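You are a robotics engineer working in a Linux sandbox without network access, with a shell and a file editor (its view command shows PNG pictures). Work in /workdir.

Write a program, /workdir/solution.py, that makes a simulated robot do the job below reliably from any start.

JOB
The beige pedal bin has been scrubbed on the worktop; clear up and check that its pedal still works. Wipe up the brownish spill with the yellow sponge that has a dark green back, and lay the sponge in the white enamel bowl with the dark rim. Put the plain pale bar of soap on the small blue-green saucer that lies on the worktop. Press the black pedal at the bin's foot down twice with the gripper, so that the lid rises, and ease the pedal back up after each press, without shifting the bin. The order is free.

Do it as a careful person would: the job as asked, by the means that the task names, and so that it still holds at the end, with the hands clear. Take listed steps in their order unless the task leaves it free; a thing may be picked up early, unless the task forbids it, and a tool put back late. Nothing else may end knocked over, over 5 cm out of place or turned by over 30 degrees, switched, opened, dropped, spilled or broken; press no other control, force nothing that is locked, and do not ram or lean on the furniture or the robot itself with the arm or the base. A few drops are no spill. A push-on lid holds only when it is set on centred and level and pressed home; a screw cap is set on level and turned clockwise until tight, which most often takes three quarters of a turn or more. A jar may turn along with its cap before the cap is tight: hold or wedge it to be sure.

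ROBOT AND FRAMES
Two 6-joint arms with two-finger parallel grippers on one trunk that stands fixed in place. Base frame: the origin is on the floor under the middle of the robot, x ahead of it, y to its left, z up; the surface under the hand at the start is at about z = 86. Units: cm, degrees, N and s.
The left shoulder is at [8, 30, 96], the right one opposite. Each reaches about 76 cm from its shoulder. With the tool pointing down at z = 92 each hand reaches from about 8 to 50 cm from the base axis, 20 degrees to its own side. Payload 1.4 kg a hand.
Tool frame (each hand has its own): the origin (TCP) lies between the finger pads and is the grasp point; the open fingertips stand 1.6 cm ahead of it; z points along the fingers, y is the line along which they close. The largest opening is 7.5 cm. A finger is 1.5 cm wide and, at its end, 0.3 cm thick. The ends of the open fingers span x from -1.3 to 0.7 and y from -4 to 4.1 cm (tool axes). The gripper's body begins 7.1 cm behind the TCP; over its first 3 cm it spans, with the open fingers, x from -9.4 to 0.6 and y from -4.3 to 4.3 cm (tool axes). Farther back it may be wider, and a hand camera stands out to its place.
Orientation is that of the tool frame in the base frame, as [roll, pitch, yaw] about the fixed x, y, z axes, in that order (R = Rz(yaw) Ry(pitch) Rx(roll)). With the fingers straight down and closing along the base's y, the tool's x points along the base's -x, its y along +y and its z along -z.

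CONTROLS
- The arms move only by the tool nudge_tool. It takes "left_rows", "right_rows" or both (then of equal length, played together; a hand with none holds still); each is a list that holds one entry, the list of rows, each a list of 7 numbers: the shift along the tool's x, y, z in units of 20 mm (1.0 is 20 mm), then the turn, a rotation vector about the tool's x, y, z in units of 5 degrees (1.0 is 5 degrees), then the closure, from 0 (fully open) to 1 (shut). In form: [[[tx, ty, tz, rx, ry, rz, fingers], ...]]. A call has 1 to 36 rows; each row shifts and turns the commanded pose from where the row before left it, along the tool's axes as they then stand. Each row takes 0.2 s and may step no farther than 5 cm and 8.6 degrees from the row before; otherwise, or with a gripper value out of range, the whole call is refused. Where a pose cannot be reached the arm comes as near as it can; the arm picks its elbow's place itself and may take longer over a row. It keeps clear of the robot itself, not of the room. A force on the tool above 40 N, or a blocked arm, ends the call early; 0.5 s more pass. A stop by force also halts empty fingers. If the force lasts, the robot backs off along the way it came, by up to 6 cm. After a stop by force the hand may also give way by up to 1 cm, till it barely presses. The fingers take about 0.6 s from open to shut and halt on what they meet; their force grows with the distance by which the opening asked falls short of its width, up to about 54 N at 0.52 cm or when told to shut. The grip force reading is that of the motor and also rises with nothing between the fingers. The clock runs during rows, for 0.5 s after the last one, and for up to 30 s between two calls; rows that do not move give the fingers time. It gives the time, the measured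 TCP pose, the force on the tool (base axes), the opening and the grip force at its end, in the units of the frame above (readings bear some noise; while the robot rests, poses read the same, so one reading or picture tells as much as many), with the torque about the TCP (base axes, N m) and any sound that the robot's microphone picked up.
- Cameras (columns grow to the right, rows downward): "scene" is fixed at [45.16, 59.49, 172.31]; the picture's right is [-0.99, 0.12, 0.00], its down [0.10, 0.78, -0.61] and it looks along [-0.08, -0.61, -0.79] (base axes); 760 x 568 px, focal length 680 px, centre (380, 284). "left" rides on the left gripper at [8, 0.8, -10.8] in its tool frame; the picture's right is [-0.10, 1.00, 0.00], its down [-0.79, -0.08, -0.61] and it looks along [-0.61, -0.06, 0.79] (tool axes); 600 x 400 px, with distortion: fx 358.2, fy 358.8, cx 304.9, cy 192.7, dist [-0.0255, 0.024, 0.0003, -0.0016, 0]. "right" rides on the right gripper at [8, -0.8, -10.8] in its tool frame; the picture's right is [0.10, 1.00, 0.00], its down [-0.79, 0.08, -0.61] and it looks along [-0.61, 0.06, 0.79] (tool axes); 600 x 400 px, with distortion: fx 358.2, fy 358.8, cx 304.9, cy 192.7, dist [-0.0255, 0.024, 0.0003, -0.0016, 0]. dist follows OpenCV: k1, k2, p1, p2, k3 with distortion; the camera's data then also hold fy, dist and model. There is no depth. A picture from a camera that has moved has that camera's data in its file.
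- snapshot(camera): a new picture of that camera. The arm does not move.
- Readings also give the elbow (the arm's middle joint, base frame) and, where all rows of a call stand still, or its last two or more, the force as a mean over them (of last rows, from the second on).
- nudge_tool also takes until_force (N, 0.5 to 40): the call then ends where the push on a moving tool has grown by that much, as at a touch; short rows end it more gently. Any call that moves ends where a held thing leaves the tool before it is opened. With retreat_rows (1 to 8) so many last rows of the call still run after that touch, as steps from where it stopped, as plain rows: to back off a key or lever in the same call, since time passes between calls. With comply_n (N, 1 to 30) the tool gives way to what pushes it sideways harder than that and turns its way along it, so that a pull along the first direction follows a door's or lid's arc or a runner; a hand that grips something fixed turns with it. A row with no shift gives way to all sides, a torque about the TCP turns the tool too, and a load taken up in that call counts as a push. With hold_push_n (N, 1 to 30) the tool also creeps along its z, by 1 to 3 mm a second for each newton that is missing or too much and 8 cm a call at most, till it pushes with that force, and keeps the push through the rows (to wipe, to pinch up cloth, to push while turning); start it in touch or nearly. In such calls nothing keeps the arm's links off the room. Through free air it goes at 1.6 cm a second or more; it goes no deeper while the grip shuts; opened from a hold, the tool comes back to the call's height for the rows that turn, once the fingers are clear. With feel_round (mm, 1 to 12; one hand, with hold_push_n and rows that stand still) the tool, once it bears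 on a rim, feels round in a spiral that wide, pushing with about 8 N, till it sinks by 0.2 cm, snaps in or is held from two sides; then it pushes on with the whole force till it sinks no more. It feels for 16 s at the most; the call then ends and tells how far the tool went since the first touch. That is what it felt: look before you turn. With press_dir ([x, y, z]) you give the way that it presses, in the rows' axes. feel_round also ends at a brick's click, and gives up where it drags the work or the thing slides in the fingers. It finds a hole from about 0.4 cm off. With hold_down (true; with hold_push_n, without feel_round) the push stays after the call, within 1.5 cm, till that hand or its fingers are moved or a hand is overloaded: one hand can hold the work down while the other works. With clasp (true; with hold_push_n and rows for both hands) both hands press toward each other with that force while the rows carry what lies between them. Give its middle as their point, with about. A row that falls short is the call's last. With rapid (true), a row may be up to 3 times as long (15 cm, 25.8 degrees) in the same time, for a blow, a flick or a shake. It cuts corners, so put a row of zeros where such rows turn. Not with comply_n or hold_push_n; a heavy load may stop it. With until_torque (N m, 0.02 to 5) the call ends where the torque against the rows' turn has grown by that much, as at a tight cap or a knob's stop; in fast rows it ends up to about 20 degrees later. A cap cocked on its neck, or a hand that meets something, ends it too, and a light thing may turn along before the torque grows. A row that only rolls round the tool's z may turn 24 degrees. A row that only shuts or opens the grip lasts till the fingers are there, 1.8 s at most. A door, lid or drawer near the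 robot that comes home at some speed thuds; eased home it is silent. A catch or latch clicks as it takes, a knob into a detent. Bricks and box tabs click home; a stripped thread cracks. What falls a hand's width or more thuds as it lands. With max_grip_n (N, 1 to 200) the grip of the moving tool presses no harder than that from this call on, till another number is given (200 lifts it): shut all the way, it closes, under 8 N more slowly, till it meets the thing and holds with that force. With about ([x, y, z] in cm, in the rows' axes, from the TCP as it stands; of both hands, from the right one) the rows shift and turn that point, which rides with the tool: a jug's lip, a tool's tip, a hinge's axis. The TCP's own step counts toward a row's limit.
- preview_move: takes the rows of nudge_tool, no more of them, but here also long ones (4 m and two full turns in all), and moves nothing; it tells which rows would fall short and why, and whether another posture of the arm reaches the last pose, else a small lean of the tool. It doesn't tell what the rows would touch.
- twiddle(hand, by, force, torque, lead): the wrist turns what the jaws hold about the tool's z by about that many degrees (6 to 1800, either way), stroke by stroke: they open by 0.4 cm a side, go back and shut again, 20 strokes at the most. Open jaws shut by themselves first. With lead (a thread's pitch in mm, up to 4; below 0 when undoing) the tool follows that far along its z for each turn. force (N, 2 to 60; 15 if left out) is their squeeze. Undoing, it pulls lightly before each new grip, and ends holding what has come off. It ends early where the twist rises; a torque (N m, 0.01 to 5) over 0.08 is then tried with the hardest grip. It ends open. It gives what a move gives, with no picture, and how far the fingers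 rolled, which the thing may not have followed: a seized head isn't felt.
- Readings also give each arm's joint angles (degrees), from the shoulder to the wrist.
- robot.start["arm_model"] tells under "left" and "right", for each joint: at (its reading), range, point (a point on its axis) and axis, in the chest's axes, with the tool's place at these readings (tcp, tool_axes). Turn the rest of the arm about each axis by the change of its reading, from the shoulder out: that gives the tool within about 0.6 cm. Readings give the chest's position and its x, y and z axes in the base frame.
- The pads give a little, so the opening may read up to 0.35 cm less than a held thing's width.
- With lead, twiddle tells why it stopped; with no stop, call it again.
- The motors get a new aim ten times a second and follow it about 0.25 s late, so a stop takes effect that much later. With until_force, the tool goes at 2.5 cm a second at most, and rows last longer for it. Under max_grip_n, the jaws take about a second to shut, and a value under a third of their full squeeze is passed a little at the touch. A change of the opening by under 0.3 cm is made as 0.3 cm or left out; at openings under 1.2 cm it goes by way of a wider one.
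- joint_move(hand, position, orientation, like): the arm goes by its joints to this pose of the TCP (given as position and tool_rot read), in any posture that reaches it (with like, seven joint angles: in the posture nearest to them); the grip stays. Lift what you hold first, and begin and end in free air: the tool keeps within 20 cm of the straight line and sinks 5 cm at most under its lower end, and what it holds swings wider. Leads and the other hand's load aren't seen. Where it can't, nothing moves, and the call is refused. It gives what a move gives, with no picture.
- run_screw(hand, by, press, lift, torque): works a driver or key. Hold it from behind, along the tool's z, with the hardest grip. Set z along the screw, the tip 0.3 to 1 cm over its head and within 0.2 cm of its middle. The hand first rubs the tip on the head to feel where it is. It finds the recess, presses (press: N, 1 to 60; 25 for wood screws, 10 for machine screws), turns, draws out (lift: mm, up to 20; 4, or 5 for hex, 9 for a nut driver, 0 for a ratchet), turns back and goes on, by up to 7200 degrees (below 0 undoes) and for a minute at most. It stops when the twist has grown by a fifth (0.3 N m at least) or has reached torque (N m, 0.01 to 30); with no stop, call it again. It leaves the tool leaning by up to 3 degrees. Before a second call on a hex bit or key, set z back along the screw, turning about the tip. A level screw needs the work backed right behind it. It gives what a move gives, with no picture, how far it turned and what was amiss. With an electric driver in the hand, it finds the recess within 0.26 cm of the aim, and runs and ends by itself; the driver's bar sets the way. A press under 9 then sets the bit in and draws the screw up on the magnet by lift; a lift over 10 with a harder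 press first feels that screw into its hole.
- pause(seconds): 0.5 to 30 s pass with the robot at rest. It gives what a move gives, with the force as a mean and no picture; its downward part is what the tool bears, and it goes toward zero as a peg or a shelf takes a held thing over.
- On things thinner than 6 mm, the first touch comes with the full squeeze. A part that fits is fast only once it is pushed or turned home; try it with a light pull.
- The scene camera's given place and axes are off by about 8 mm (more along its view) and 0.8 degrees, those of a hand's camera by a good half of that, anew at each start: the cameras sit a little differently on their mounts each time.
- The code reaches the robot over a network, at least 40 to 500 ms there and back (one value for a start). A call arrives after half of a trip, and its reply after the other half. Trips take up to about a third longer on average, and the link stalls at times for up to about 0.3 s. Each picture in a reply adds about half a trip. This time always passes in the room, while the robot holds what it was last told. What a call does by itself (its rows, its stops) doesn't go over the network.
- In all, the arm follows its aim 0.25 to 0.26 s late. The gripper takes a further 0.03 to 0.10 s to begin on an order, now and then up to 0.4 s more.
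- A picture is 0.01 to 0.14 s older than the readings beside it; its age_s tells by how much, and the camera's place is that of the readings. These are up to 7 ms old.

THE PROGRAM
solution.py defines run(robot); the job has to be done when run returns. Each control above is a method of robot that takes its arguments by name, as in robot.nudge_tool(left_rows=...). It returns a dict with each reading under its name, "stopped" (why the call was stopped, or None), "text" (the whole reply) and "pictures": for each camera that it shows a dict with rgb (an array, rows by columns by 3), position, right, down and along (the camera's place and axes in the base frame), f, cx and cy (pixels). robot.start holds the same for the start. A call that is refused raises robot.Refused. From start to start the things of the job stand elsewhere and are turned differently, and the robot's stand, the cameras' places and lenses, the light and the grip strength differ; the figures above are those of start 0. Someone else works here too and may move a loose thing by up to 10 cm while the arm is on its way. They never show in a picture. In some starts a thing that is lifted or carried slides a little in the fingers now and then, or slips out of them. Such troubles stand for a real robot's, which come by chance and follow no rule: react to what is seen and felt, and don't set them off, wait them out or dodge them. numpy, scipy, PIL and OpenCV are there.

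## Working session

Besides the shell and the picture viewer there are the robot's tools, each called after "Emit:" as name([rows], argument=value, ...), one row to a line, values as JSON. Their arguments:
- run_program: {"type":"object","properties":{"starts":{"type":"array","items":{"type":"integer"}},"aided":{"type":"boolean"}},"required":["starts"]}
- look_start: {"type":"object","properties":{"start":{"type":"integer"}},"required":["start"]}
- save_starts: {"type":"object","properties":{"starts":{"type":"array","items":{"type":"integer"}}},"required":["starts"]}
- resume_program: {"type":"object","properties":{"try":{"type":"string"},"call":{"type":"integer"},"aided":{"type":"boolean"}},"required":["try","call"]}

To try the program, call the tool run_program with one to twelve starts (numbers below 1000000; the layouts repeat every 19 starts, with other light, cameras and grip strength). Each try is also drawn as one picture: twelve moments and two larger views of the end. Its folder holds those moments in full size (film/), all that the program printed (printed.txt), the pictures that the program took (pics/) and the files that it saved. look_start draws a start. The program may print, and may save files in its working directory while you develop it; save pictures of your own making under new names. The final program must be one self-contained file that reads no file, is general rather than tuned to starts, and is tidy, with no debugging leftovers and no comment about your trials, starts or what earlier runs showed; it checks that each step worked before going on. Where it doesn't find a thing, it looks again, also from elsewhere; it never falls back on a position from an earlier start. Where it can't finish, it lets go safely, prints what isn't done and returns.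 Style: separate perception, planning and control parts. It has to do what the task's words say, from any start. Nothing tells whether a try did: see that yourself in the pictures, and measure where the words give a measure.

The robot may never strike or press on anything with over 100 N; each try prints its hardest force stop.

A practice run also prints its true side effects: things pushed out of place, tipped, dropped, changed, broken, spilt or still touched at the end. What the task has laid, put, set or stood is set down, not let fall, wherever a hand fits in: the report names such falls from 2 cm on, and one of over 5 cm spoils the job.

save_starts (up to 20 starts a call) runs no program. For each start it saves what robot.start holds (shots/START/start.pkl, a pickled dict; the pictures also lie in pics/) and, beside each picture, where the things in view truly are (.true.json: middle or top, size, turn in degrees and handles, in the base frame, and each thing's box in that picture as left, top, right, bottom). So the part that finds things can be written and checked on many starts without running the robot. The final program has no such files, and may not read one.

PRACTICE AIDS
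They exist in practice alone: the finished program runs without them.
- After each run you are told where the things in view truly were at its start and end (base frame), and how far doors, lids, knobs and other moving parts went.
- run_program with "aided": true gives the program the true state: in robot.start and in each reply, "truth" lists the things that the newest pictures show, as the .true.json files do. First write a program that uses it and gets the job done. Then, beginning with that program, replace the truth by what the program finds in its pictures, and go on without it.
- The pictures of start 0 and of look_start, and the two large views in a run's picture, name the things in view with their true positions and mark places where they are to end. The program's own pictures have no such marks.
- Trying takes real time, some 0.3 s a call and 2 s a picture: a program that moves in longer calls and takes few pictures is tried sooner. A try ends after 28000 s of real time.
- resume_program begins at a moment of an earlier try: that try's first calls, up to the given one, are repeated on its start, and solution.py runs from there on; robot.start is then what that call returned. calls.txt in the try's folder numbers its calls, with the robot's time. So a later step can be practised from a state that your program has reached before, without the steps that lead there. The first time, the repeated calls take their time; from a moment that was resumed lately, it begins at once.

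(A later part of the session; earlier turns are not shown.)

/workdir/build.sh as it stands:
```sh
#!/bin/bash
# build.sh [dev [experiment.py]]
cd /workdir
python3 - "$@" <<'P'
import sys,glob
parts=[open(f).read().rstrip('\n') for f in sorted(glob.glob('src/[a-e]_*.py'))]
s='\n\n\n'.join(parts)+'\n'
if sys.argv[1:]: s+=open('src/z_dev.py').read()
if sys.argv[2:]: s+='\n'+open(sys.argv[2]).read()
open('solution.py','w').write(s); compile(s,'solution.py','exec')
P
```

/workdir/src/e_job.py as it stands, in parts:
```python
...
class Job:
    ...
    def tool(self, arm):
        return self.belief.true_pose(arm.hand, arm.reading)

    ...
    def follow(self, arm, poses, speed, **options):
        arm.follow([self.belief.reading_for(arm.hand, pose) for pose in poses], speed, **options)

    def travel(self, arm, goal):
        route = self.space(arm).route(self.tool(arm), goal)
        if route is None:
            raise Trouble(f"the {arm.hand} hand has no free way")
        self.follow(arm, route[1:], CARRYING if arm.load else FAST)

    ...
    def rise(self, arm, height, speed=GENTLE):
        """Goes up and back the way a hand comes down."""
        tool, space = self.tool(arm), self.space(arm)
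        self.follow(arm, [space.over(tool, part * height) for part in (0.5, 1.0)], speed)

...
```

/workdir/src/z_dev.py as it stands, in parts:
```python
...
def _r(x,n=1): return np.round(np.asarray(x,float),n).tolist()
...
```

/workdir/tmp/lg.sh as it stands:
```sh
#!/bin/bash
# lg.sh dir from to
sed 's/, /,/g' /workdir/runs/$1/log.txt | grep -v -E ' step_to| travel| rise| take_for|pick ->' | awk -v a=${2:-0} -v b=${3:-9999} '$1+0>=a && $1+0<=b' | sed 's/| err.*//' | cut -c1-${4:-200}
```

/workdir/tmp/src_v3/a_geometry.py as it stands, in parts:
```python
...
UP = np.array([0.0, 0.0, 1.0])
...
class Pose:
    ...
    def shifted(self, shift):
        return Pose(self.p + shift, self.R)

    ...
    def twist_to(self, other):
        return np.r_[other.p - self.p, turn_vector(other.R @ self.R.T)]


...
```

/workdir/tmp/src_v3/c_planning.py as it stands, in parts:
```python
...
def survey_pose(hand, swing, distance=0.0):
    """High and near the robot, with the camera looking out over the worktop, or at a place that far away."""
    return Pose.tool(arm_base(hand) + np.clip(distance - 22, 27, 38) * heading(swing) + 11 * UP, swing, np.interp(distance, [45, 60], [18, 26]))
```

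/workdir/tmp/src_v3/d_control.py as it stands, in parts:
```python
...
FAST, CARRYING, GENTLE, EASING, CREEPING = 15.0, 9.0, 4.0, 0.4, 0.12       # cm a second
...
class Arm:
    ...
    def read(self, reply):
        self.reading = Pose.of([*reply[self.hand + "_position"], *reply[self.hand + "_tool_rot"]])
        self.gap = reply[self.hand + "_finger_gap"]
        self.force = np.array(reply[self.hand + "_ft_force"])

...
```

```bash
cd /workdir && tmp/lg.sh 032_start60 104 200 200 | grep -v -E 'recover|find '
```

```text
106.2   #57 r n6 [45.07,-21.98,93.36] lag [-0.05,0.18,0.12] [0.4,-0.2,0.8] f [-1.1,0.1,0.4] gap 0.0 11.8 
107.4   #58 r n2 [45.07,-21.98,93.36] lag [-0.05,0.18,0.12] [0.4,-0.2,0.8] f [0.6,0.1,-0.3] gap 0.0 12.8 
107.4 TROUBLE the sponge slipped out of the fingers
107.4 let_go right
109.2   #59 r n3 [45.07,-21.96,93.36] lag [-0.05,0.2,0.12] [0.4,-0.2,0.8] f [0.3,-0.1,-0.5] gap 7.5 0.1 
111.8   #60 r n9 [44.51,-22.08,100.04] lag [0.05,0.01,-0.32] [0.1,0.1,-0.2] f [-1.9,-0.7,-2.0] gap 7.5 0.1 
111.8 #61 look right ['bowl','sponge'] bowl[77.9,-24.1,86.0,-3.9] sponge[44.3,-21.4,85.9,55.4] 
111.8 wipe_spill
111.8 wipe .
111.8 line_up right Grasp(hold=Hold(thing='sponge',hand='right',tilt=10,offset=0),bearing=55.35480652695465,lean=0)
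114.3   #62 r n2 [44.99,-21.22,95.57] lag [0.24,0.05,0.22] [0.4,0.1,0.1] f [2.9,0.1,2.0] gap 7.5 0.1 
114.3 #63 look right ['sponge'] sponge[44.3,-21.4,85.9,55.4] 
116.6   #64 r n4 [44.75,-21.5,92.31] lag [-0.1,0.1,-0.23] [0.3,0.4,0.1] f [-3.9,0.5,-0.5] gap 7.5 0.1 
117.8   #65 r n2 [45.34,-21.45,92.26] lag [0.07,0.08,0.46] [0.4,-0.4,-0.1] f [-2.1,-0.9,0.8] gap 7.5 0.1 
117.8 #66 look right ['sponge'] sponge[44.3,-21.5,85.8,55.4] 
117.8 line_up -> True
117.8 pick right Grasp(hold=Hold(thing='sponge',hand='right',tilt=10,offset=0),bearing=55.35480652695465,lean=0)
120.0   #67 r n4 [45.42,-21.37,89.99] lag [0.17,0.09,0.6] [0.4,-0.6,-0.1] f [0.6,-0.1,1.9] gap 7.5 0.0 
121.5   #68 r n3 [45.28,-21.28,88.24] lag [0.04,0.03,0.49] [0.3,-0.4,0.1] f [-0.2,-0.4,2.3] gap 7.5 0.0 
123.9   #69 r n3 [45.27,-21.33,88.05] lag [0.03,-0.02,0.3] [0.3,-0.4,0.1] f [-0.5,-0.3,1.5] gap 5.61 3.9 
126.2   #70 r n7 [44.7,-21.41,92.42] lag [-0.13,0.02,-0.84] [-0.3,1.3,-0.0] f [4.8,0.8,-0.8] gap 5.61 3.5 
126.2 locate_load slide 0.0
126.2 #71 look right []  
126.2 bring right [50.3,-24.9,86.0]b17t180
129.2   #72 r n8 [50.57,-24.68,93.51] lag [-0.02,0.33,0.11] [0.1,-0.3,0.5] f [-6.6,-0.5,-1.6] gap 5.61 3.8 
129.2 locate_load slide 0.0
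129.2 #73 look right []  
129.2 lower right [50.3,-24.9,86.0]b17t180
131.2   #74 r n3 [50.81,-24.7,91.9] lag [-0.02,0.28,0.5] [0.1,-0.3,0.4] f [0.2,0.4,1.5] gap 5.61 3.8 
132.8   #75 r n4 [51.2,-24.87,89.41] lag [0.12,0.32,0.52] [0.3,-0.5,0.6] f [-2.2,0.3,1.5] gap 5.61 3.3 
133.9   #76 r n1 [51.13,-24.91,88.89] lag [0.05,0.28,0.5] [0.2,-0.4,0.5] f [0.8,0.3,1.3] gap 5.61 4.5 
134.9   #77 r n1 [51.12,-24.95,88.39] lag [0.04,0.24,0.5] [0.3,-0.5,0.5] f [1.9,1.1,1.8] gap 5.61 3.6 
135.9   #78 r n1 [51.21,-24.92,88.02] lag [0.13,0.27,0.63] [0.2,-0.7,0.5] f [5.6,1.2,3.3] gap 5.61 3.8 
136.9   #79 r n1 [51.25,-24.92,87.86] lag [0.17,0.27,0.97] [0.2,-0.7,0.5] f [2.0,-0.4,4.3] gap 5.61 4.5 
138.0   #80 r n1 [51.26,-24.91,87.78] lag [0.18,0.28,1.39] [0.3,-0.8,0.5] f [7.5,1.4,8.1] gap 5.61 3.8 
142.8   #81 r n20 [47.79,-11.83,87.99] lag [1.05,-1.96,1.7] [-2.9,-3.1,-1.0] f [-3.7,-5.9,4.0] gap 4.37 6.4 
144.0   #82 r n2 [47.92,-11.8,87.94] lag [-0.16,-2.31,1.65] [-4.0,-0.8,-0.9] f [-6.4,-6.9,4.6] gap 4.38 5.8 
148.9   #83 r n20 [52.48,-22.73,87.86] lag [-0.06,1.74,1.57] [3.1,-0.9,0.8] f [-6.8,1.3,2.0] gap 4.0 8.2 
150.2   #84 r n2 [52.44,-22.87,87.92] lag [1.24,2.0,1.63] [3.2,-3.4,0.9] f [8.1,5.2,5.2] gap 3.99 7.7 
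151.2   #85 r n1 [52.4,-22.88,87.91] lag [1.2,1.99,1.32] [3.2,-3.4,0.9] f [-0.5,2.8,2.4] gap 4.0 7.6 
151.2 let_go right
152.8   #86 r n3 [52.12,-22.28,88.04] lag [0.92,2.59,1.45] [4.3,-2.9,1.3] f [0.4,4.6,4.8] gap 7.45 0.0 
152.8 TROUBLE the right arm didn't get where it was sent
152.8 let_go right
154.2   #87 r n3 [52.12,-22.28,88.04] lag [0.92,2.59,1.45] [4.3,-2.9,1.3] f [1.3,4.5,4.7] gap 7.46 0.1 
154.2 TROUBLE the right arm didn't get where it was sent
154.2 wipe_spill
154.2 wipe .
154.2 line_up right Grasp(hold=Hold(thing='sponge',hand='right',tilt=10,offset=0),bearing=17.388716397643105,lean=0)
156.1   #88 r n3 [51.27,-24.72,94.23] lag [-0.56,-1.9,-1.25] [-4.1,2.5,-1.3] f [7.1,1.0,2.8] gap 7.5 0.0 
156.1 #89 look right ['saucer','sponge'] saucer[60.3,-3.9,86.0,-0.4] sponge[51.5,-23.2,85.9,24.9] 
158.1   #90 r n3 [51.9,-23.63,91.92] lag [-0.67,-2.22,-2.1] [-4.7,3.8,-1.9] f [7.5,0.4,1.6] gap 7.5 0.0 
158.1 TROUBLE the right arm didn't get where it was sent
158.1 let_go right
159.5   #91 r n3 [51.89,-23.63,91.91] lag [-0.68,-2.22,-2.11] [-4.7,3.8,-1.9] f [7.1,-0.1,1.8] gap 7.5 0.0 
159.5 TROUBLE the right arm didn't get where it was sent
159.5 wipe_spill
159.5 wipe .
159.5 line_up right Grasp(hold=Hold(thing='sponge',hand='right',tilt=10,offset=0),bearing=24.851331204754494,lean=0)
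161.2   #92 r n2 [51.75,-23.25,95.04] lag [0.07,-0.05,-0.33] [0.2,0.1,0.4] f [0.3,0.1,-2.8] gap 7.5 0.1 
161.2 #93 look right ['sponge'] sponge[51.5,-23.2,85.9,24.9] 
163.2   #94 r n3 [51.84,-23.09,93.12] lag [-0.09,0.02,-0.05] [0.0,0.5,0.7] f [1.5,0.7,-0.1] gap 7.5 0.0 
164.4   #95 r n2 [52.21,-23.03,91.64] lag [-0.03,0.09,-0.05] [0.2,0.2,0.7] f [1.4,-0.4,0.7] gap 7.5 0.0 
164.4 #96 look right ['sponge'] sponge[51.5,-23.2,85.9,24.9] 
164.4 line_up -> True
164.4 pick right Grasp(hold=Hold(thing='sponge',hand='right',tilt=10,offset=0),bearing=24.851331204754494,lean=0)
166.3   #97 r n3 [52.39,-23.06,90.36] lag [0.03,0.11,0.33] [0.3,-0.3,0.6] f [2.0,0.0,0.1] gap 7.5 0.1 
167.8   #98 r n3 [52.64,-22.92,89.35] lag [0.16,0.19,1.2] [0.5,-1.4,0.8] f [-1.4,-0.4,0.4] gap 7.5 0.0 
167.8 TROUBLE the fingers didn't get down beside the sponge
167.8 let_go right
169.2   #99 r n3 [52.64,-22.92,89.34] lag [0.16,0.19,1.19] [0.5,-1.4,0.8] f [-1.6,-0.8,1.5] gap 7.5 0.0 
172.2   #100 r n11 [51.66,-23.02,96.19] lag [-0.06,0.04,-0.14] [0.3,-0.1,0.5] f [-1.7,-0.1,-2.3] gap 7.5 0.0 
172.2 #101 look right ['sponge'] sponge[51.5,-23.2,85.9,24.9] 
172.2 wipe_spill
172.2 wipe .
172.2 line_up right Grasp(hold=Hold(thing='sponge',hand='right',tilt=10,offset=0),bearing=24.911340617073023,lean=0)
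174.3   #102 r n1 [51.65,-23.04,96.24] lag [-0.02,0.09,0.79] [0.4,-1.3,0.5] f [4.3,0.6,1.3] gap 7.5 0.0 
174.3 #103 look right ['sponge'] sponge[51.5,-23.2,85.9,24.9] 
176.7   #104 r n5 [52.02,-23.1,92.89] lag [-0.0,0.24,0.87] [0.5,-1.2,1.0] f [-12.6,-2.1,-3.6] gap 7.5 0.0 
177.9   #105 r n2 [52.27,-23.14,91.79] lag [0.13,0.3,1.06] [0.9,-1.3,1.1] f [4.3,0.7,2.5] gap 7.5 0.1 
177.9 #106 look right ['sponge'] sponge[51.5,-23.2,86.0,24.9] 
177.9 line_up -> True
177.9 pick right Grasp(hold=Hold(thing='sponge',hand='right',tilt=10,offset=0),bearing=24.911340617073023,lean=0)
179.9   #107 r n3 [52.43,-23.13,90.07] lag [0.21,0.4,1.2] [0.9,-1.4,1.1] f [-2.1,0.8,1.1] gap 7.5 0.0 
181.3   #108 r n3 [52.51,-23.19,88.26] lag [0.2,0.35,1.04] [0.8,-1.3,1.1] f [2.2,0.9,3.1] gap 7.5 0.0 
184.0   #109 r n3 [52.5,-23.23,88.14] lag [0.19,0.31,0.92] [0.5,-1.3,0.7] f [-0.8,-0.4,0.5] gap 5.45 4.4 
186.4   #110 r n8 [51.85,-23.19,92.85] lag [-0.05,0.13,-0.49] [0.1,0.4,0.4] f [0.1,-0.1,-2.6] gap 5.43 4.4 
186.4 locate_load slide 0.0
186.4 #111 look right []  
186.4 bring right [50.3,-24.9,86.0]b17t180
188.3   #112 r n2 [50.66,-24.74,93.29] lag [-0.01,0.27,-0.1] [0.2,0.3,1.4] f [7.2,1.2,1.4] gap 5.43 3.8 
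188.3 locate_load slide 0.0
188.3 #113 look right []  
188.3 lower right [50.3,-24.9,86.0]b17t180
190.4   #114 r n3 [50.95,-24.76,91.55] lag [0.04,0.22,0.16] [0.3,-0.1,1.2] f [-2.1,-0.7,-1.4] gap 5.43 4.9 
191.9   #115 r n3 [51.29,-24.81,90.16] lag [0.19,0.32,0.93] [0.6,-1.1,1.1] f [-5.3,-0.6,0.4] gap 5.43 4.5 
192.9   #116 r n1 [51.35,-24.81,89.8] lag [0.25,0.32,1.07] [0.8,-1.2,1.1] f [0.1,0.1,1.5] gap 5.43 5.0 
194.2   #117 r n1 [51.38,-24.83,89.16] lag [0.28,0.3,0.93] [0.8,-1.2,1.0] f [4.7,1.6,1.2] gap 5.43 4.4 
195.2   #118 r n1 [51.36,-24.81,88.7] lag [0.26,0.32,0.97] [0.7,-1.1,1.0] f [-0.6,-0.8,1.4] gap 5.43 4.0 
196.2   #119 r n1 [51.34,-24.8,88.22] lag [0.24,0.33,0.99] [0.8,-1.2,1.0] f [4.3,0.7,2.2] gap 5.43 4.3 
197.2   #120 r n1 [51.42,-24.82,88.03] lag [0.32,0.31,1.3] [0.8,-1.3,0.9] f [1.9,0.4,3.2] gap 5.45 4.4 
198.2   #121 r n1 [51.44,-24.74,87.85] lag [0.34,0.39,1.62] [0.8,-1.4,0.9] f [4.3,0.9,6.2] gap 5.45 4.9 
```

```bash
cd /workdir && tmp/lg.sh 032_start68 112 175 200 | grep -v -E 'recover|find '
```

```text
112.4   #77 r n18 [49.93,-26.47,92.92] lag [-0.01,-0.15,0.2] [-0.2,-0.3,-0.6] f [-9.0,-0.7,-2.2] gap 5.4 4.7 
112.4 locate_load slide 0.0
112.4 #78 look right ['bowl'] bowl[73.7,-33.9,86.0,-6.6] 
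112.4 lower right [51.3,-26.0,86.0]b16t180
113.9   #79 r n3 [50.45,-26.22,91.36] lag [0.01,-0.07,0.57] [-0.0,-0.4,-0.5] f [-2.1,-0.2,1.3] gap 5.4 4.5 
115.2   #80 r n4 [51.0,-26.13,88.91] lag [0.12,-0.16,0.7] [0.0,-0.9,-0.5] f [0.6,-1.1,0.9] gap 5.4 4.4 
116.0   #81 r n1 [50.92,-25.99,88.19] lag [0.04,-0.02,0.48] [-0.1,-0.1,-0.4] f [-0.6,-0.7,0.6] gap 5.4 4.8 
116.8   #82 r n1 [51.07,-25.98,87.91] lag [0.19,-0.01,0.7] [-0.1,-0.4,-0.3] f [3.8,-0.7,1.9] gap 5.4 4.4 
117.5   #83 r n1 [51.12,-25.98,87.52] lag [0.24,-0.01,0.81] [0.0,-0.6,-0.3] f [1.7,-0.8,3.1] gap 5.4 4.7 
118.3   #84 r n1 [51.17,-25.97,87.44] lag [0.29,-0.0,1.23] [-0.0,-0.7,-0.3] f [1.1,0.1,4.6] gap 5.4 5.3 
119.1   #85 r n1 [51.17,-25.98,87.39] lag [0.29,-0.01,1.68] [-0.0,-0.8,-0.3] f [3.0,-0.3,8.7] gap 5.4 5.1 
123.8   #86 r n21 [48.1,-12.29,87.48] lag [1.46,-1.99,1.92] [-2.9,-4.1,-1.4] f [-2.1,-5.4,4.4] gap 4.19 6.1 
125.0   #87 r n3 [48.3,-11.95,87.53] lag [-0.16,-2.14,2.0] [-3.8,-1.0,-1.1] f [-8.6,-7.5,5.7] gap 4.19 6.6 
129.8   #88 r n21 [53.35,-24.16,87.48] lag [0.4,1.32,1.91] [2.5,-2.1,0.3] f [-5.0,1.1,3.9] gap 4.21 8.1 
130.9   #89 r n3 [53.25,-24.29,87.41] lag [2.11,1.68,1.81] [2.6,-5.1,0.8] f [8.9,3.1,5.7] gap 4.21 7.2 
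131.7   #90 r n1 [53.23,-24.29,87.42] lag [2.09,1.68,1.52] [2.6,-5.0,0.8] f [4.2,2.2,3.0] gap 4.21 7.6 
131.7 let_go right
133.1   #91 r n3 [52.87,-23.89,87.5] lag [1.73,2.08,1.6] [3.7,-4.5,1.2] f [3.6,3.5,4.0] gap 7.47 0.0 
133.1 TROUBLE the right arm didn't get where it was sent
133.1 let_go right
134.2   #92 r n3 [52.87,-23.89,87.5] lag [1.73,2.08,1.6] [3.7,-4.5,1.2] f [3.5,3.8,3.6] gap 7.47 0.0 
134.2 TROUBLE the right arm didn't get where it was sent
134.2 wipe_spill
134.2 wipe .
134.2 line_up right Grasp(hold=Hold(thing='sponge',hand='right',tilt=20,offset=0),bearing=16.402107949445163,lean=0)
135.7   #93 r n3 [50.62,-26.08,93.74] lag [-1.17,-1.69,-1.18] [-3.5,3.9,-1.3] f [-5.7,-0.7,-2.1] gap 7.51 0.1 
135.7 #94 look right ['bowl','sponge'] bowl[73.7,-34.0,86.0,-6.6] sponge[53.3,-24.0,86.0,27.5] 
137.4   #95 r n4 [52.08,-24.5,92.47] lag [-1.28,-1.71,-1.08] [-3.8,4.2,-1.4] f [1.5,0.6,1.8] gap 7.51 0.1 
138.3   #96 r n2 [52.37,-24.46,90.81] lag [-1.35,-1.82,-1.43] [-3.4,4.3,-1.5] f [1.1,-0.7,1.7] gap 7.51 0.1 
138.3 #97 look right ['sponge'] sponge[53.3,-24.0,86.0,27.6] 
138.3 line_up -> True
138.3 pick right Grasp(hold=Hold(thing='sponge',hand='right',tilt=20,offset=0),bearing=16.402107949445163,lean=0)
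139.5   #98 r n2 [52.81,-24.26,89.82] lag [-1.41,-1.95,-1.12] [-3.3,4.0,-1.8] f [-3.9,-1.3,1.1] gap 7.51 0.0 
140.6   #99 r n3 [53.07,-24.14,87.9] lag [-1.51,-2.12,-1.22] [-3.3,4.1,-1.7] f [-4.3,-0.6,0.7] gap 7.51 0.0 
142.8   #100 r n3 [53.09,-24.13,87.71] lag [-1.49,-2.11,-1.41] [-3.5,4.0,-1.4] f [-2.2,0.1,0.6] gap 5.62 4.3 
145.0   #101 r n8 [50.51,-25.76,90.44] lag [-1.46,-1.5,-2.5] [-3.4,5.7,-1.1] f [0.0,0.4,-1.6] gap 5.62 4.0 
145.0 TROUBLE the right arm didn't get where it was sent
145.0 set_down right [53.4,-23.9,86.3]b28t180
145.0 bring right [53.4,-23.9,86.3]b28t180
146.2   #102 r n3 [50.36,-25.99,90.67] lag [-1.72,-1.62,-2.55] [-4.0,5.9,-0.9] f [0.7,0.5,-2.1] gap 5.62 3.9 
146.2 TROUBLE the right arm didn't get where it was sent
146.9   #103 r n1 [50.62,-25.98,90.7] lag [0.26,0.01,0.53] [0.1,-0.7,0.0] f [4.4,1.1,-0.1] gap 5.62 3.7 
147.7   #104 r n1 [50.61,-26.01,90.3] lag [0.25,-0.02,0.63] [-0.0,-0.7,-0.1] f [4.5,0.3,0.4] gap 5.62 3.7 
148.4   #105 r n1 [50.72,-26.04,89.98] lag [0.36,-0.05,0.81] [0.1,-1.0,-0.1] f [3.7,0.3,1.2] gap 5.62 4.0 
149.2   #106 r n1 [50.73,-26.02,89.64] lag [0.37,-0.03,0.97] [0.1,-1.1,-0.1] f [3.2,0.2,0.6] gap 5.62 3.7 
150.0   #107 r n1 [50.79,-26.05,89.31] lag [0.43,-0.06,1.14] [0.1,-1.3,-0.0] f [3.4,0.4,0.8] gap 5.62 3.3 
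150.8   #108 r n1 [50.91,-26.01,89.06] lag [0.55,-0.02,1.39] [0.1,-1.7,-0.1] f [2.1,0.6,2.3] gap 5.62 4.2 
151.5   #109 r n1 [50.88,-25.98,88.59] lag [0.52,0.01,1.42] [0.2,-1.8,-0.1] f [0.2,-0.3,0.7] gap 5.62 4.1 
152.3   #110 r n1 [50.95,-26.0,88.35] lag [0.59,-0.01,1.68] [0.2,-2.0,-0.1] f [0.5,0.3,1.3] gap 5.62 3.8 
152.3 let_go right
153.7   #111 r n3 [50.93,-25.98,88.3] lag [0.57,0.01,1.63] [0.2,-2.0,-0.0] f [0.0,-0.6,0.8] gap 7.51 0.1 
156.4   #112 r n11 [50.1,-26.14,95.37] lag [0.34,-0.05,0.07] [0.1,-0.3,-0.1] f [2.7,-0.5,-1.7] gap 7.51 0.0 
156.4 #113 look right ['sponge'] sponge[50.9,-26.0,86.2,25.4] 
156.4 sponge_hangs_on => False
156.4 wipe_spill
156.4 wipe .
156.4 line_up right Grasp(hold=Hold(thing='sponge',hand='right',tilt=20,offset=0),bearing=25.4226818276565,lean=0)
157.8   #114 r n1 [49.69,-26.25,95.92] lag [0.41,-0.12,0.8] [-0.0,-1.3,0.3] f [8.5,1.3,2.0] gap 7.51 0.0 
157.8 #115 look right ['bowl','sponge'] bowl[73.7,-34.0,86.0,-6.6] sponge[50.9,-25.9,86.1,25.5] 
159.7   #116 r n5 [49.78,-26.19,93.19] lag [0.32,0.04,1.57] [0.0,-2.2,0.0] f [1.5,0.1,2.6] gap 7.51 0.1 
160.8   #117 r n3 [50.21,-26.36,91.33] lag [0.41,-0.08,1.68] [0.3,-2.1,-0.4] f [-0.1,0.4,1.8] gap 7.51 0.1 
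160.8 #118 look right ['sponge'] sponge[50.9,-25.9,86.1,25.6] 
160.8 line_up -> True
160.8 pick right Grasp(hold=Hold(thing='sponge',hand='right',tilt=20,offset=0),bearing=25.4226818276565,lean=0)
162.2   #119 r n3 [50.62,-26.18,89.43] lag [0.47,-0.16,1.62] [0.5,-1.8,-0.6] f [-1.8,0.1,0.8] gap 7.51 0.1 
163.2   #120 r n2 [50.99,-25.91,87.93] lag [0.58,-0.11,1.56] [0.5,-1.8,-0.5] f [-0.9,-0.4,2.8] gap 7.51 0.1 
165.4   #121 r n3 [51.04,-25.93,87.81] lag [0.63,-0.13,1.44] [0.3,-2.0,-0.3] f [-0.8,0.0,1.2] gap 5.6 4.2 
167.7   #122 r n9 [50.11,-26.12,93.08] lag [0.19,-0.1,0.04] [0.1,-0.4,-0.1] f [-3.2,0.5,-3.8] gap 5.6 3.9 
167.7 locate_load slide 0.0
167.7 #123 look right []  
167.7 bring right [51.3,-26.0,86.0]b16t180
169.2   #124 r n2 [50.44,-26.23,93.68] lag [0.21,0.01,0.75] [0.4,-1.0,0.1] f [-7.6,-0.8,-2.9] gap 5.6 4.1 
169.2 locate_load slide 0.0
169.2 #125 look right ['bowl'] bowl[73.7,-34.0,86.0,-6.5] 
169.2 lower right [51.3,-26.0,86.0]b16t180
170.6   #126 r n3 [51.16,-26.15,92.53] lag [0.52,0.07,1.59] [0.4,-2.0,0.3] f [0.9,0.2,1.4] gap 5.6 3.8 
172.2   #127 r n5 [51.07,-26.25,88.98] lag [0.51,-0.09,1.65] [0.3,-2.2,0.2] f [1.3,0.0,2.3] gap 5.6 4.3 
172.9   #128 r n1 [51.07,-26.19,88.47] lag [0.51,-0.03,1.64] [0.2,-2.0,0.2] f [-0.2,-1.5,1.6] gap 5.6 3.6 
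173.7   #129 r n1 [51.13,-26.21,87.92] lag [0.57,-0.05,1.59] [0.3,-2.1,0.2] f [0.5,-0.1,1.7] gap 5.6 3.6 
174.5   #130 r n1 [51.18,-26.2,87.76] lag [0.62,-0.04,1.93] [0.3,-2.3,0.2] f [0.4,-0.1,3.8] gap 5.6 4.5 
```

```bash
cd /workdir && cat > tmp/x_exp.py <<'EOF'
def experiment(job):
    arm=job.arms['right']; rb=job.robot
    job.rise(arm,9.0,CARRYING)
    def show(tag,rep=None): print(tag,_r(arm.reading.values,2),'lag',_r(arm.aim.twist_to(arm.reading),2),rep and rep['time'],rep and rep['right_joint angles'])
    for pose in (survey_pose('right',15),Pose.tool([60,-25,99],5,49)):
        job.travel(arm,pose); show('before')
        for k in range(3):
            rep=rb.pause(seconds=0.5); v=arm.reading.values
            rep=rb.joint_move(hand='right',position=v[:3].tolist(),orientation=v[3:].tolist(),like=rep['right_joint angles'])
            arm.aim=arm.reading; arm.read(rep); show('joint',rep)
            if k==0: print(rep['text'][:200].replace('\n',' | '), rep['right_finger_gap'])
        for dz in (2,-2,-2,2):
            arm.follow([arm.aim.shifted(dz*UP)],GENTLE); show('dz')
EOF
./build.sh dev tmp/x_exp.py
```

```text
(no output)
```

Emit:
run_program(starts=[0], aided=true)

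```text
start 0: the program ran to its end; ended at 28 s after 23 calls; force stops 0; side effects: sponge was laid on the spill, not wiped over it; picture: runs/033_start0/film.png
truly, at the start (base frame, cm): sponge middle [39.4, -17.9, 87.6]; corn basin middle [68.3, -24.9, 88.8], turned -4.0 degrees; olive soap bar middle [34.8, 9.3, 87.7], turned 176.0 degrees; saucer middle [57.6, 2.6, 86.6], turned 4.0 degrees; pedal middle [50.0, 30.0, 89.9], turned to -0.0 degrees (shut 0.0, open 6.0); garlic middle [50.0, -40.0, 88.1], turned -90.0 degrees; utensil drawer middle [50.4, 38.7, 70.8], slid to 0.0 (shut 0.0, open 35.1); towel drawer middle [50.5, -9.4, 70.9], slid to 0.0 (shut 0.0, open 35.1); pedal bin middle [65.0, 30.0, 103.2], turned -90.0 degrees
truly, at the end (base frame, cm): sponge middle [39.4, -17.9, 87.6]; corn basin middle [68.3, -24.9, 88.8], turned -4.0 degrees; olive soap bar middle [34.8, 9.3, 87.7], turned 176.0 degrees; saucer middle [57.6, 2.6, 86.6], turned 4.0 degrees; pedal middle [50.0, 30.0, 89.9], turned to -0.0 degrees (shut 0.0, open 6.0); garlic middle [50.0, -40.0, 88.1], turned -90.0 degrees; utensil drawer middle [50.4, 38.7, 70.8], slid to 0.0 (shut 0.0, open 35.1); towel drawer middle [50.5, -9.4, 70.9], slid to 0.0 (shut 0.0, open 35.1); pedal bin middle [65.0, 30.0, 103.2], turned -90.0 degrees; amber glass coaster middle [78.0, -60.5, 87.2], turned -90.0 degrees
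truly, parts that move: pedal turns from 0 (shut) to 6 (open) degrees: -0 at the start, -0 to -0 on the way, -0 at the end; utensil drawer slides from 0 (shut) to 351 (open) mm: 0 at the start, 0 to 0 on the way, 0 at the end; towel drawer slides from 0 (shut) to 351 (open) mm: 0 at the start, 0 to 0 on the way, 0 at the end
before [32.47, -23.07, 107.06, 180.0, 18.2, -165.4] lag [0.39, -0.06, 0.06, 0.05, -0.19, -0.4] None None
joint [32.4, -23.1, 107.05, 180.0, 18.0, -165.3] lag [-0.07, -0.03, -0.01, -0.05, 0.19, 0.1] 5.5 [14.7, -3.4, 0.0, 86.5, 78.9, 90.0, 0.0]
time: 5.5 | left_position: [30.74, 30.27, 88.59] | left_tool_rot: [179.6, 0.1, -180.0] | left_ft_force: [-0.3, -0.3, -0.3] | left_ft_torque: [-0.04, 0.03, -0.02] | left_finger_gap: 7.5 | left_gripper_force: 0.0 | l 7.5
joint [32.39, -23.1, 107.06, 180.0, 18.0, -165.3] lag [-0.01, 0.0, 0.01, 0.0, 0.0, 0.0] 7.5 [14.7, -3.4, 0.0, 86.5, 78.9, 90.0, 0.0]
joint [32.39, -23.1, 107.06, 180.0, 18.0, -165.3] lag [0.0, 0.0, 0.0, 0.0, 0.0, 0.0] 9.5 [14.7, -3.4, 0.0, 86.5, 78.9, 90.0, 0.0]
dz [32.44, -23.1, 109.11, 180.0, 18.2, -165.3] lag [0.05, 0.0, 0.05, 0.05, -0.19, 0.0] None None
dz [32.53, -23.07, 107.09, -180.0, 17.6, -165.3] lag [0.14, 0.03, 0.03, -0.1, 0.39, -0.0] None None
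dz [32.4, -23.11, 105.01, -180.0, 17.6, -165.3] lag [0.01, -0.01, -0.05, -0.1, 0.39, -0.0] None None
dz [32.32, -23.16, 106.99, -180.0, 18.2, -165.3] lag [-0.07, -0.06, -0.07, 0.05, -0.19, -0.0] None None
before [59.7, -24.66, 99.29, 180.0, 49.1, -174.6] lag [-0.3, 0.34, 0.29, 0.01, -0.1, 0.4] None None
joint [59.69, -24.58, 99.34, 180.0, 49.1, -174.5] lag [-0.01, 0.08, 0.05, -0.0, 0.0, 0.1] 19.2 [5.9, 25.8, 0.0, 81.1, 24.0, 90.3, 0.2]
time: 19.2 | left_position: [30.74, 30.27, 88.59] | left_tool_rot: [179.6, 0.1, -180.0] | left_ft_force: [0.2, 0.5, -0.6] | left_ft_torque: [-0.01, -0.02, -0.04] | left_finger_gap: 7.5 | left_gripper_force: 0.1 | l 7.5
joint [59.69, -24.6, 99.32, 180.0, 49.1, -174.5] lag [0.0, -0.02, -0.02, 0.0, 0.0, 0.0] 21.2 [5.8, 25.8, 0.0, 81.1, 24.0, 90.3, 0.2]
joint [59.69, -24.57, 99.33, 180.0, 49.1, -174.5] lag [0.0, 0.03, 0.01, 0.0, 0.0, 0.0] 23.2 [5.9, 25.8, 0.0, 81.1, 24.0, 90.3, 0.2]
dz [59.66, -24.66, 100.99, -180.0, 48.9, -174.5] lag [-0.03, -0.06, -0.33, -0.02, 0.2, -0.0] None None
dz [59.64, -24.6, 99.5, 180.0, 49.0, -174.5] lag [-0.05, 0.0, 0.18, -0.01, 0.1, -0.0] None None
dz [59.7, -24.56, 97.95, -180.0, 49.5, -174.5] lag [0.01, 0.04, 0.63, 0.04, -0.4, -0.0] None None
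dz [59.67, -24.6, 99.12, -180.0, 49.1, -174.5] lag [-0.02, 0.0, -0.2, 0.0, 0.0, 0.0] None None
cpu 0 heard [] []
```

```bash
cd /workdir; ls; wc -l src/*; cat build.sh; cat tmp/ed.py
```

```text
build.sh
pics
runs
shots
solution.py
src
start0
tmp
  185 src/a_geometry.py
  687 src/b_perception.py
  332 src/c_planning.py
  141 src/d_control.py
  371 src/e_job.py
   40 src/kin.py
   54 src/kin0.py
   58 src/p0.py
   65 src/z_dev.py
 1933 total
#!/bin/bash
# build.sh [dev [experiment.py]]
cd /workdir
python3 - "$@" <<'P'
import sys,glob
parts=[open(f).read().rstrip('\n') for f in sorted(glob.glob('src/[a-e]_*.py'))]
s='\n\n\n'.join(parts)+'\n'
if sys.argv[1:]: s+=open('src/z_dev.py').read()
if sys.argv[2:]: s+='\n'+open(sys.argv[2]).read()
open('solution.py','w').write(s); compile(s,'solution.py','exec')
P
def sub(path, old, new, count=1):
    s=open(path).read(); assert s.count(old)>=1, (path, old); open(path,'w').write(s.replace(old,new,count))
def between(path, a, b, new):
    s=open(path).read(); i=s.index(a); j=s.index(b,i) if b else len(s); open(path,'w').write(s[:i]+new+s[j:])
g='/workdir/src/a_geometry.py'; b='/workdir/src/b_perception.py'; c='/workdir/src/c_planning.py'; d='/workdir/src/d_control.py'; e='/workdir/src/e_job.py'; z='/workdir/src/z_dev.py'
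```

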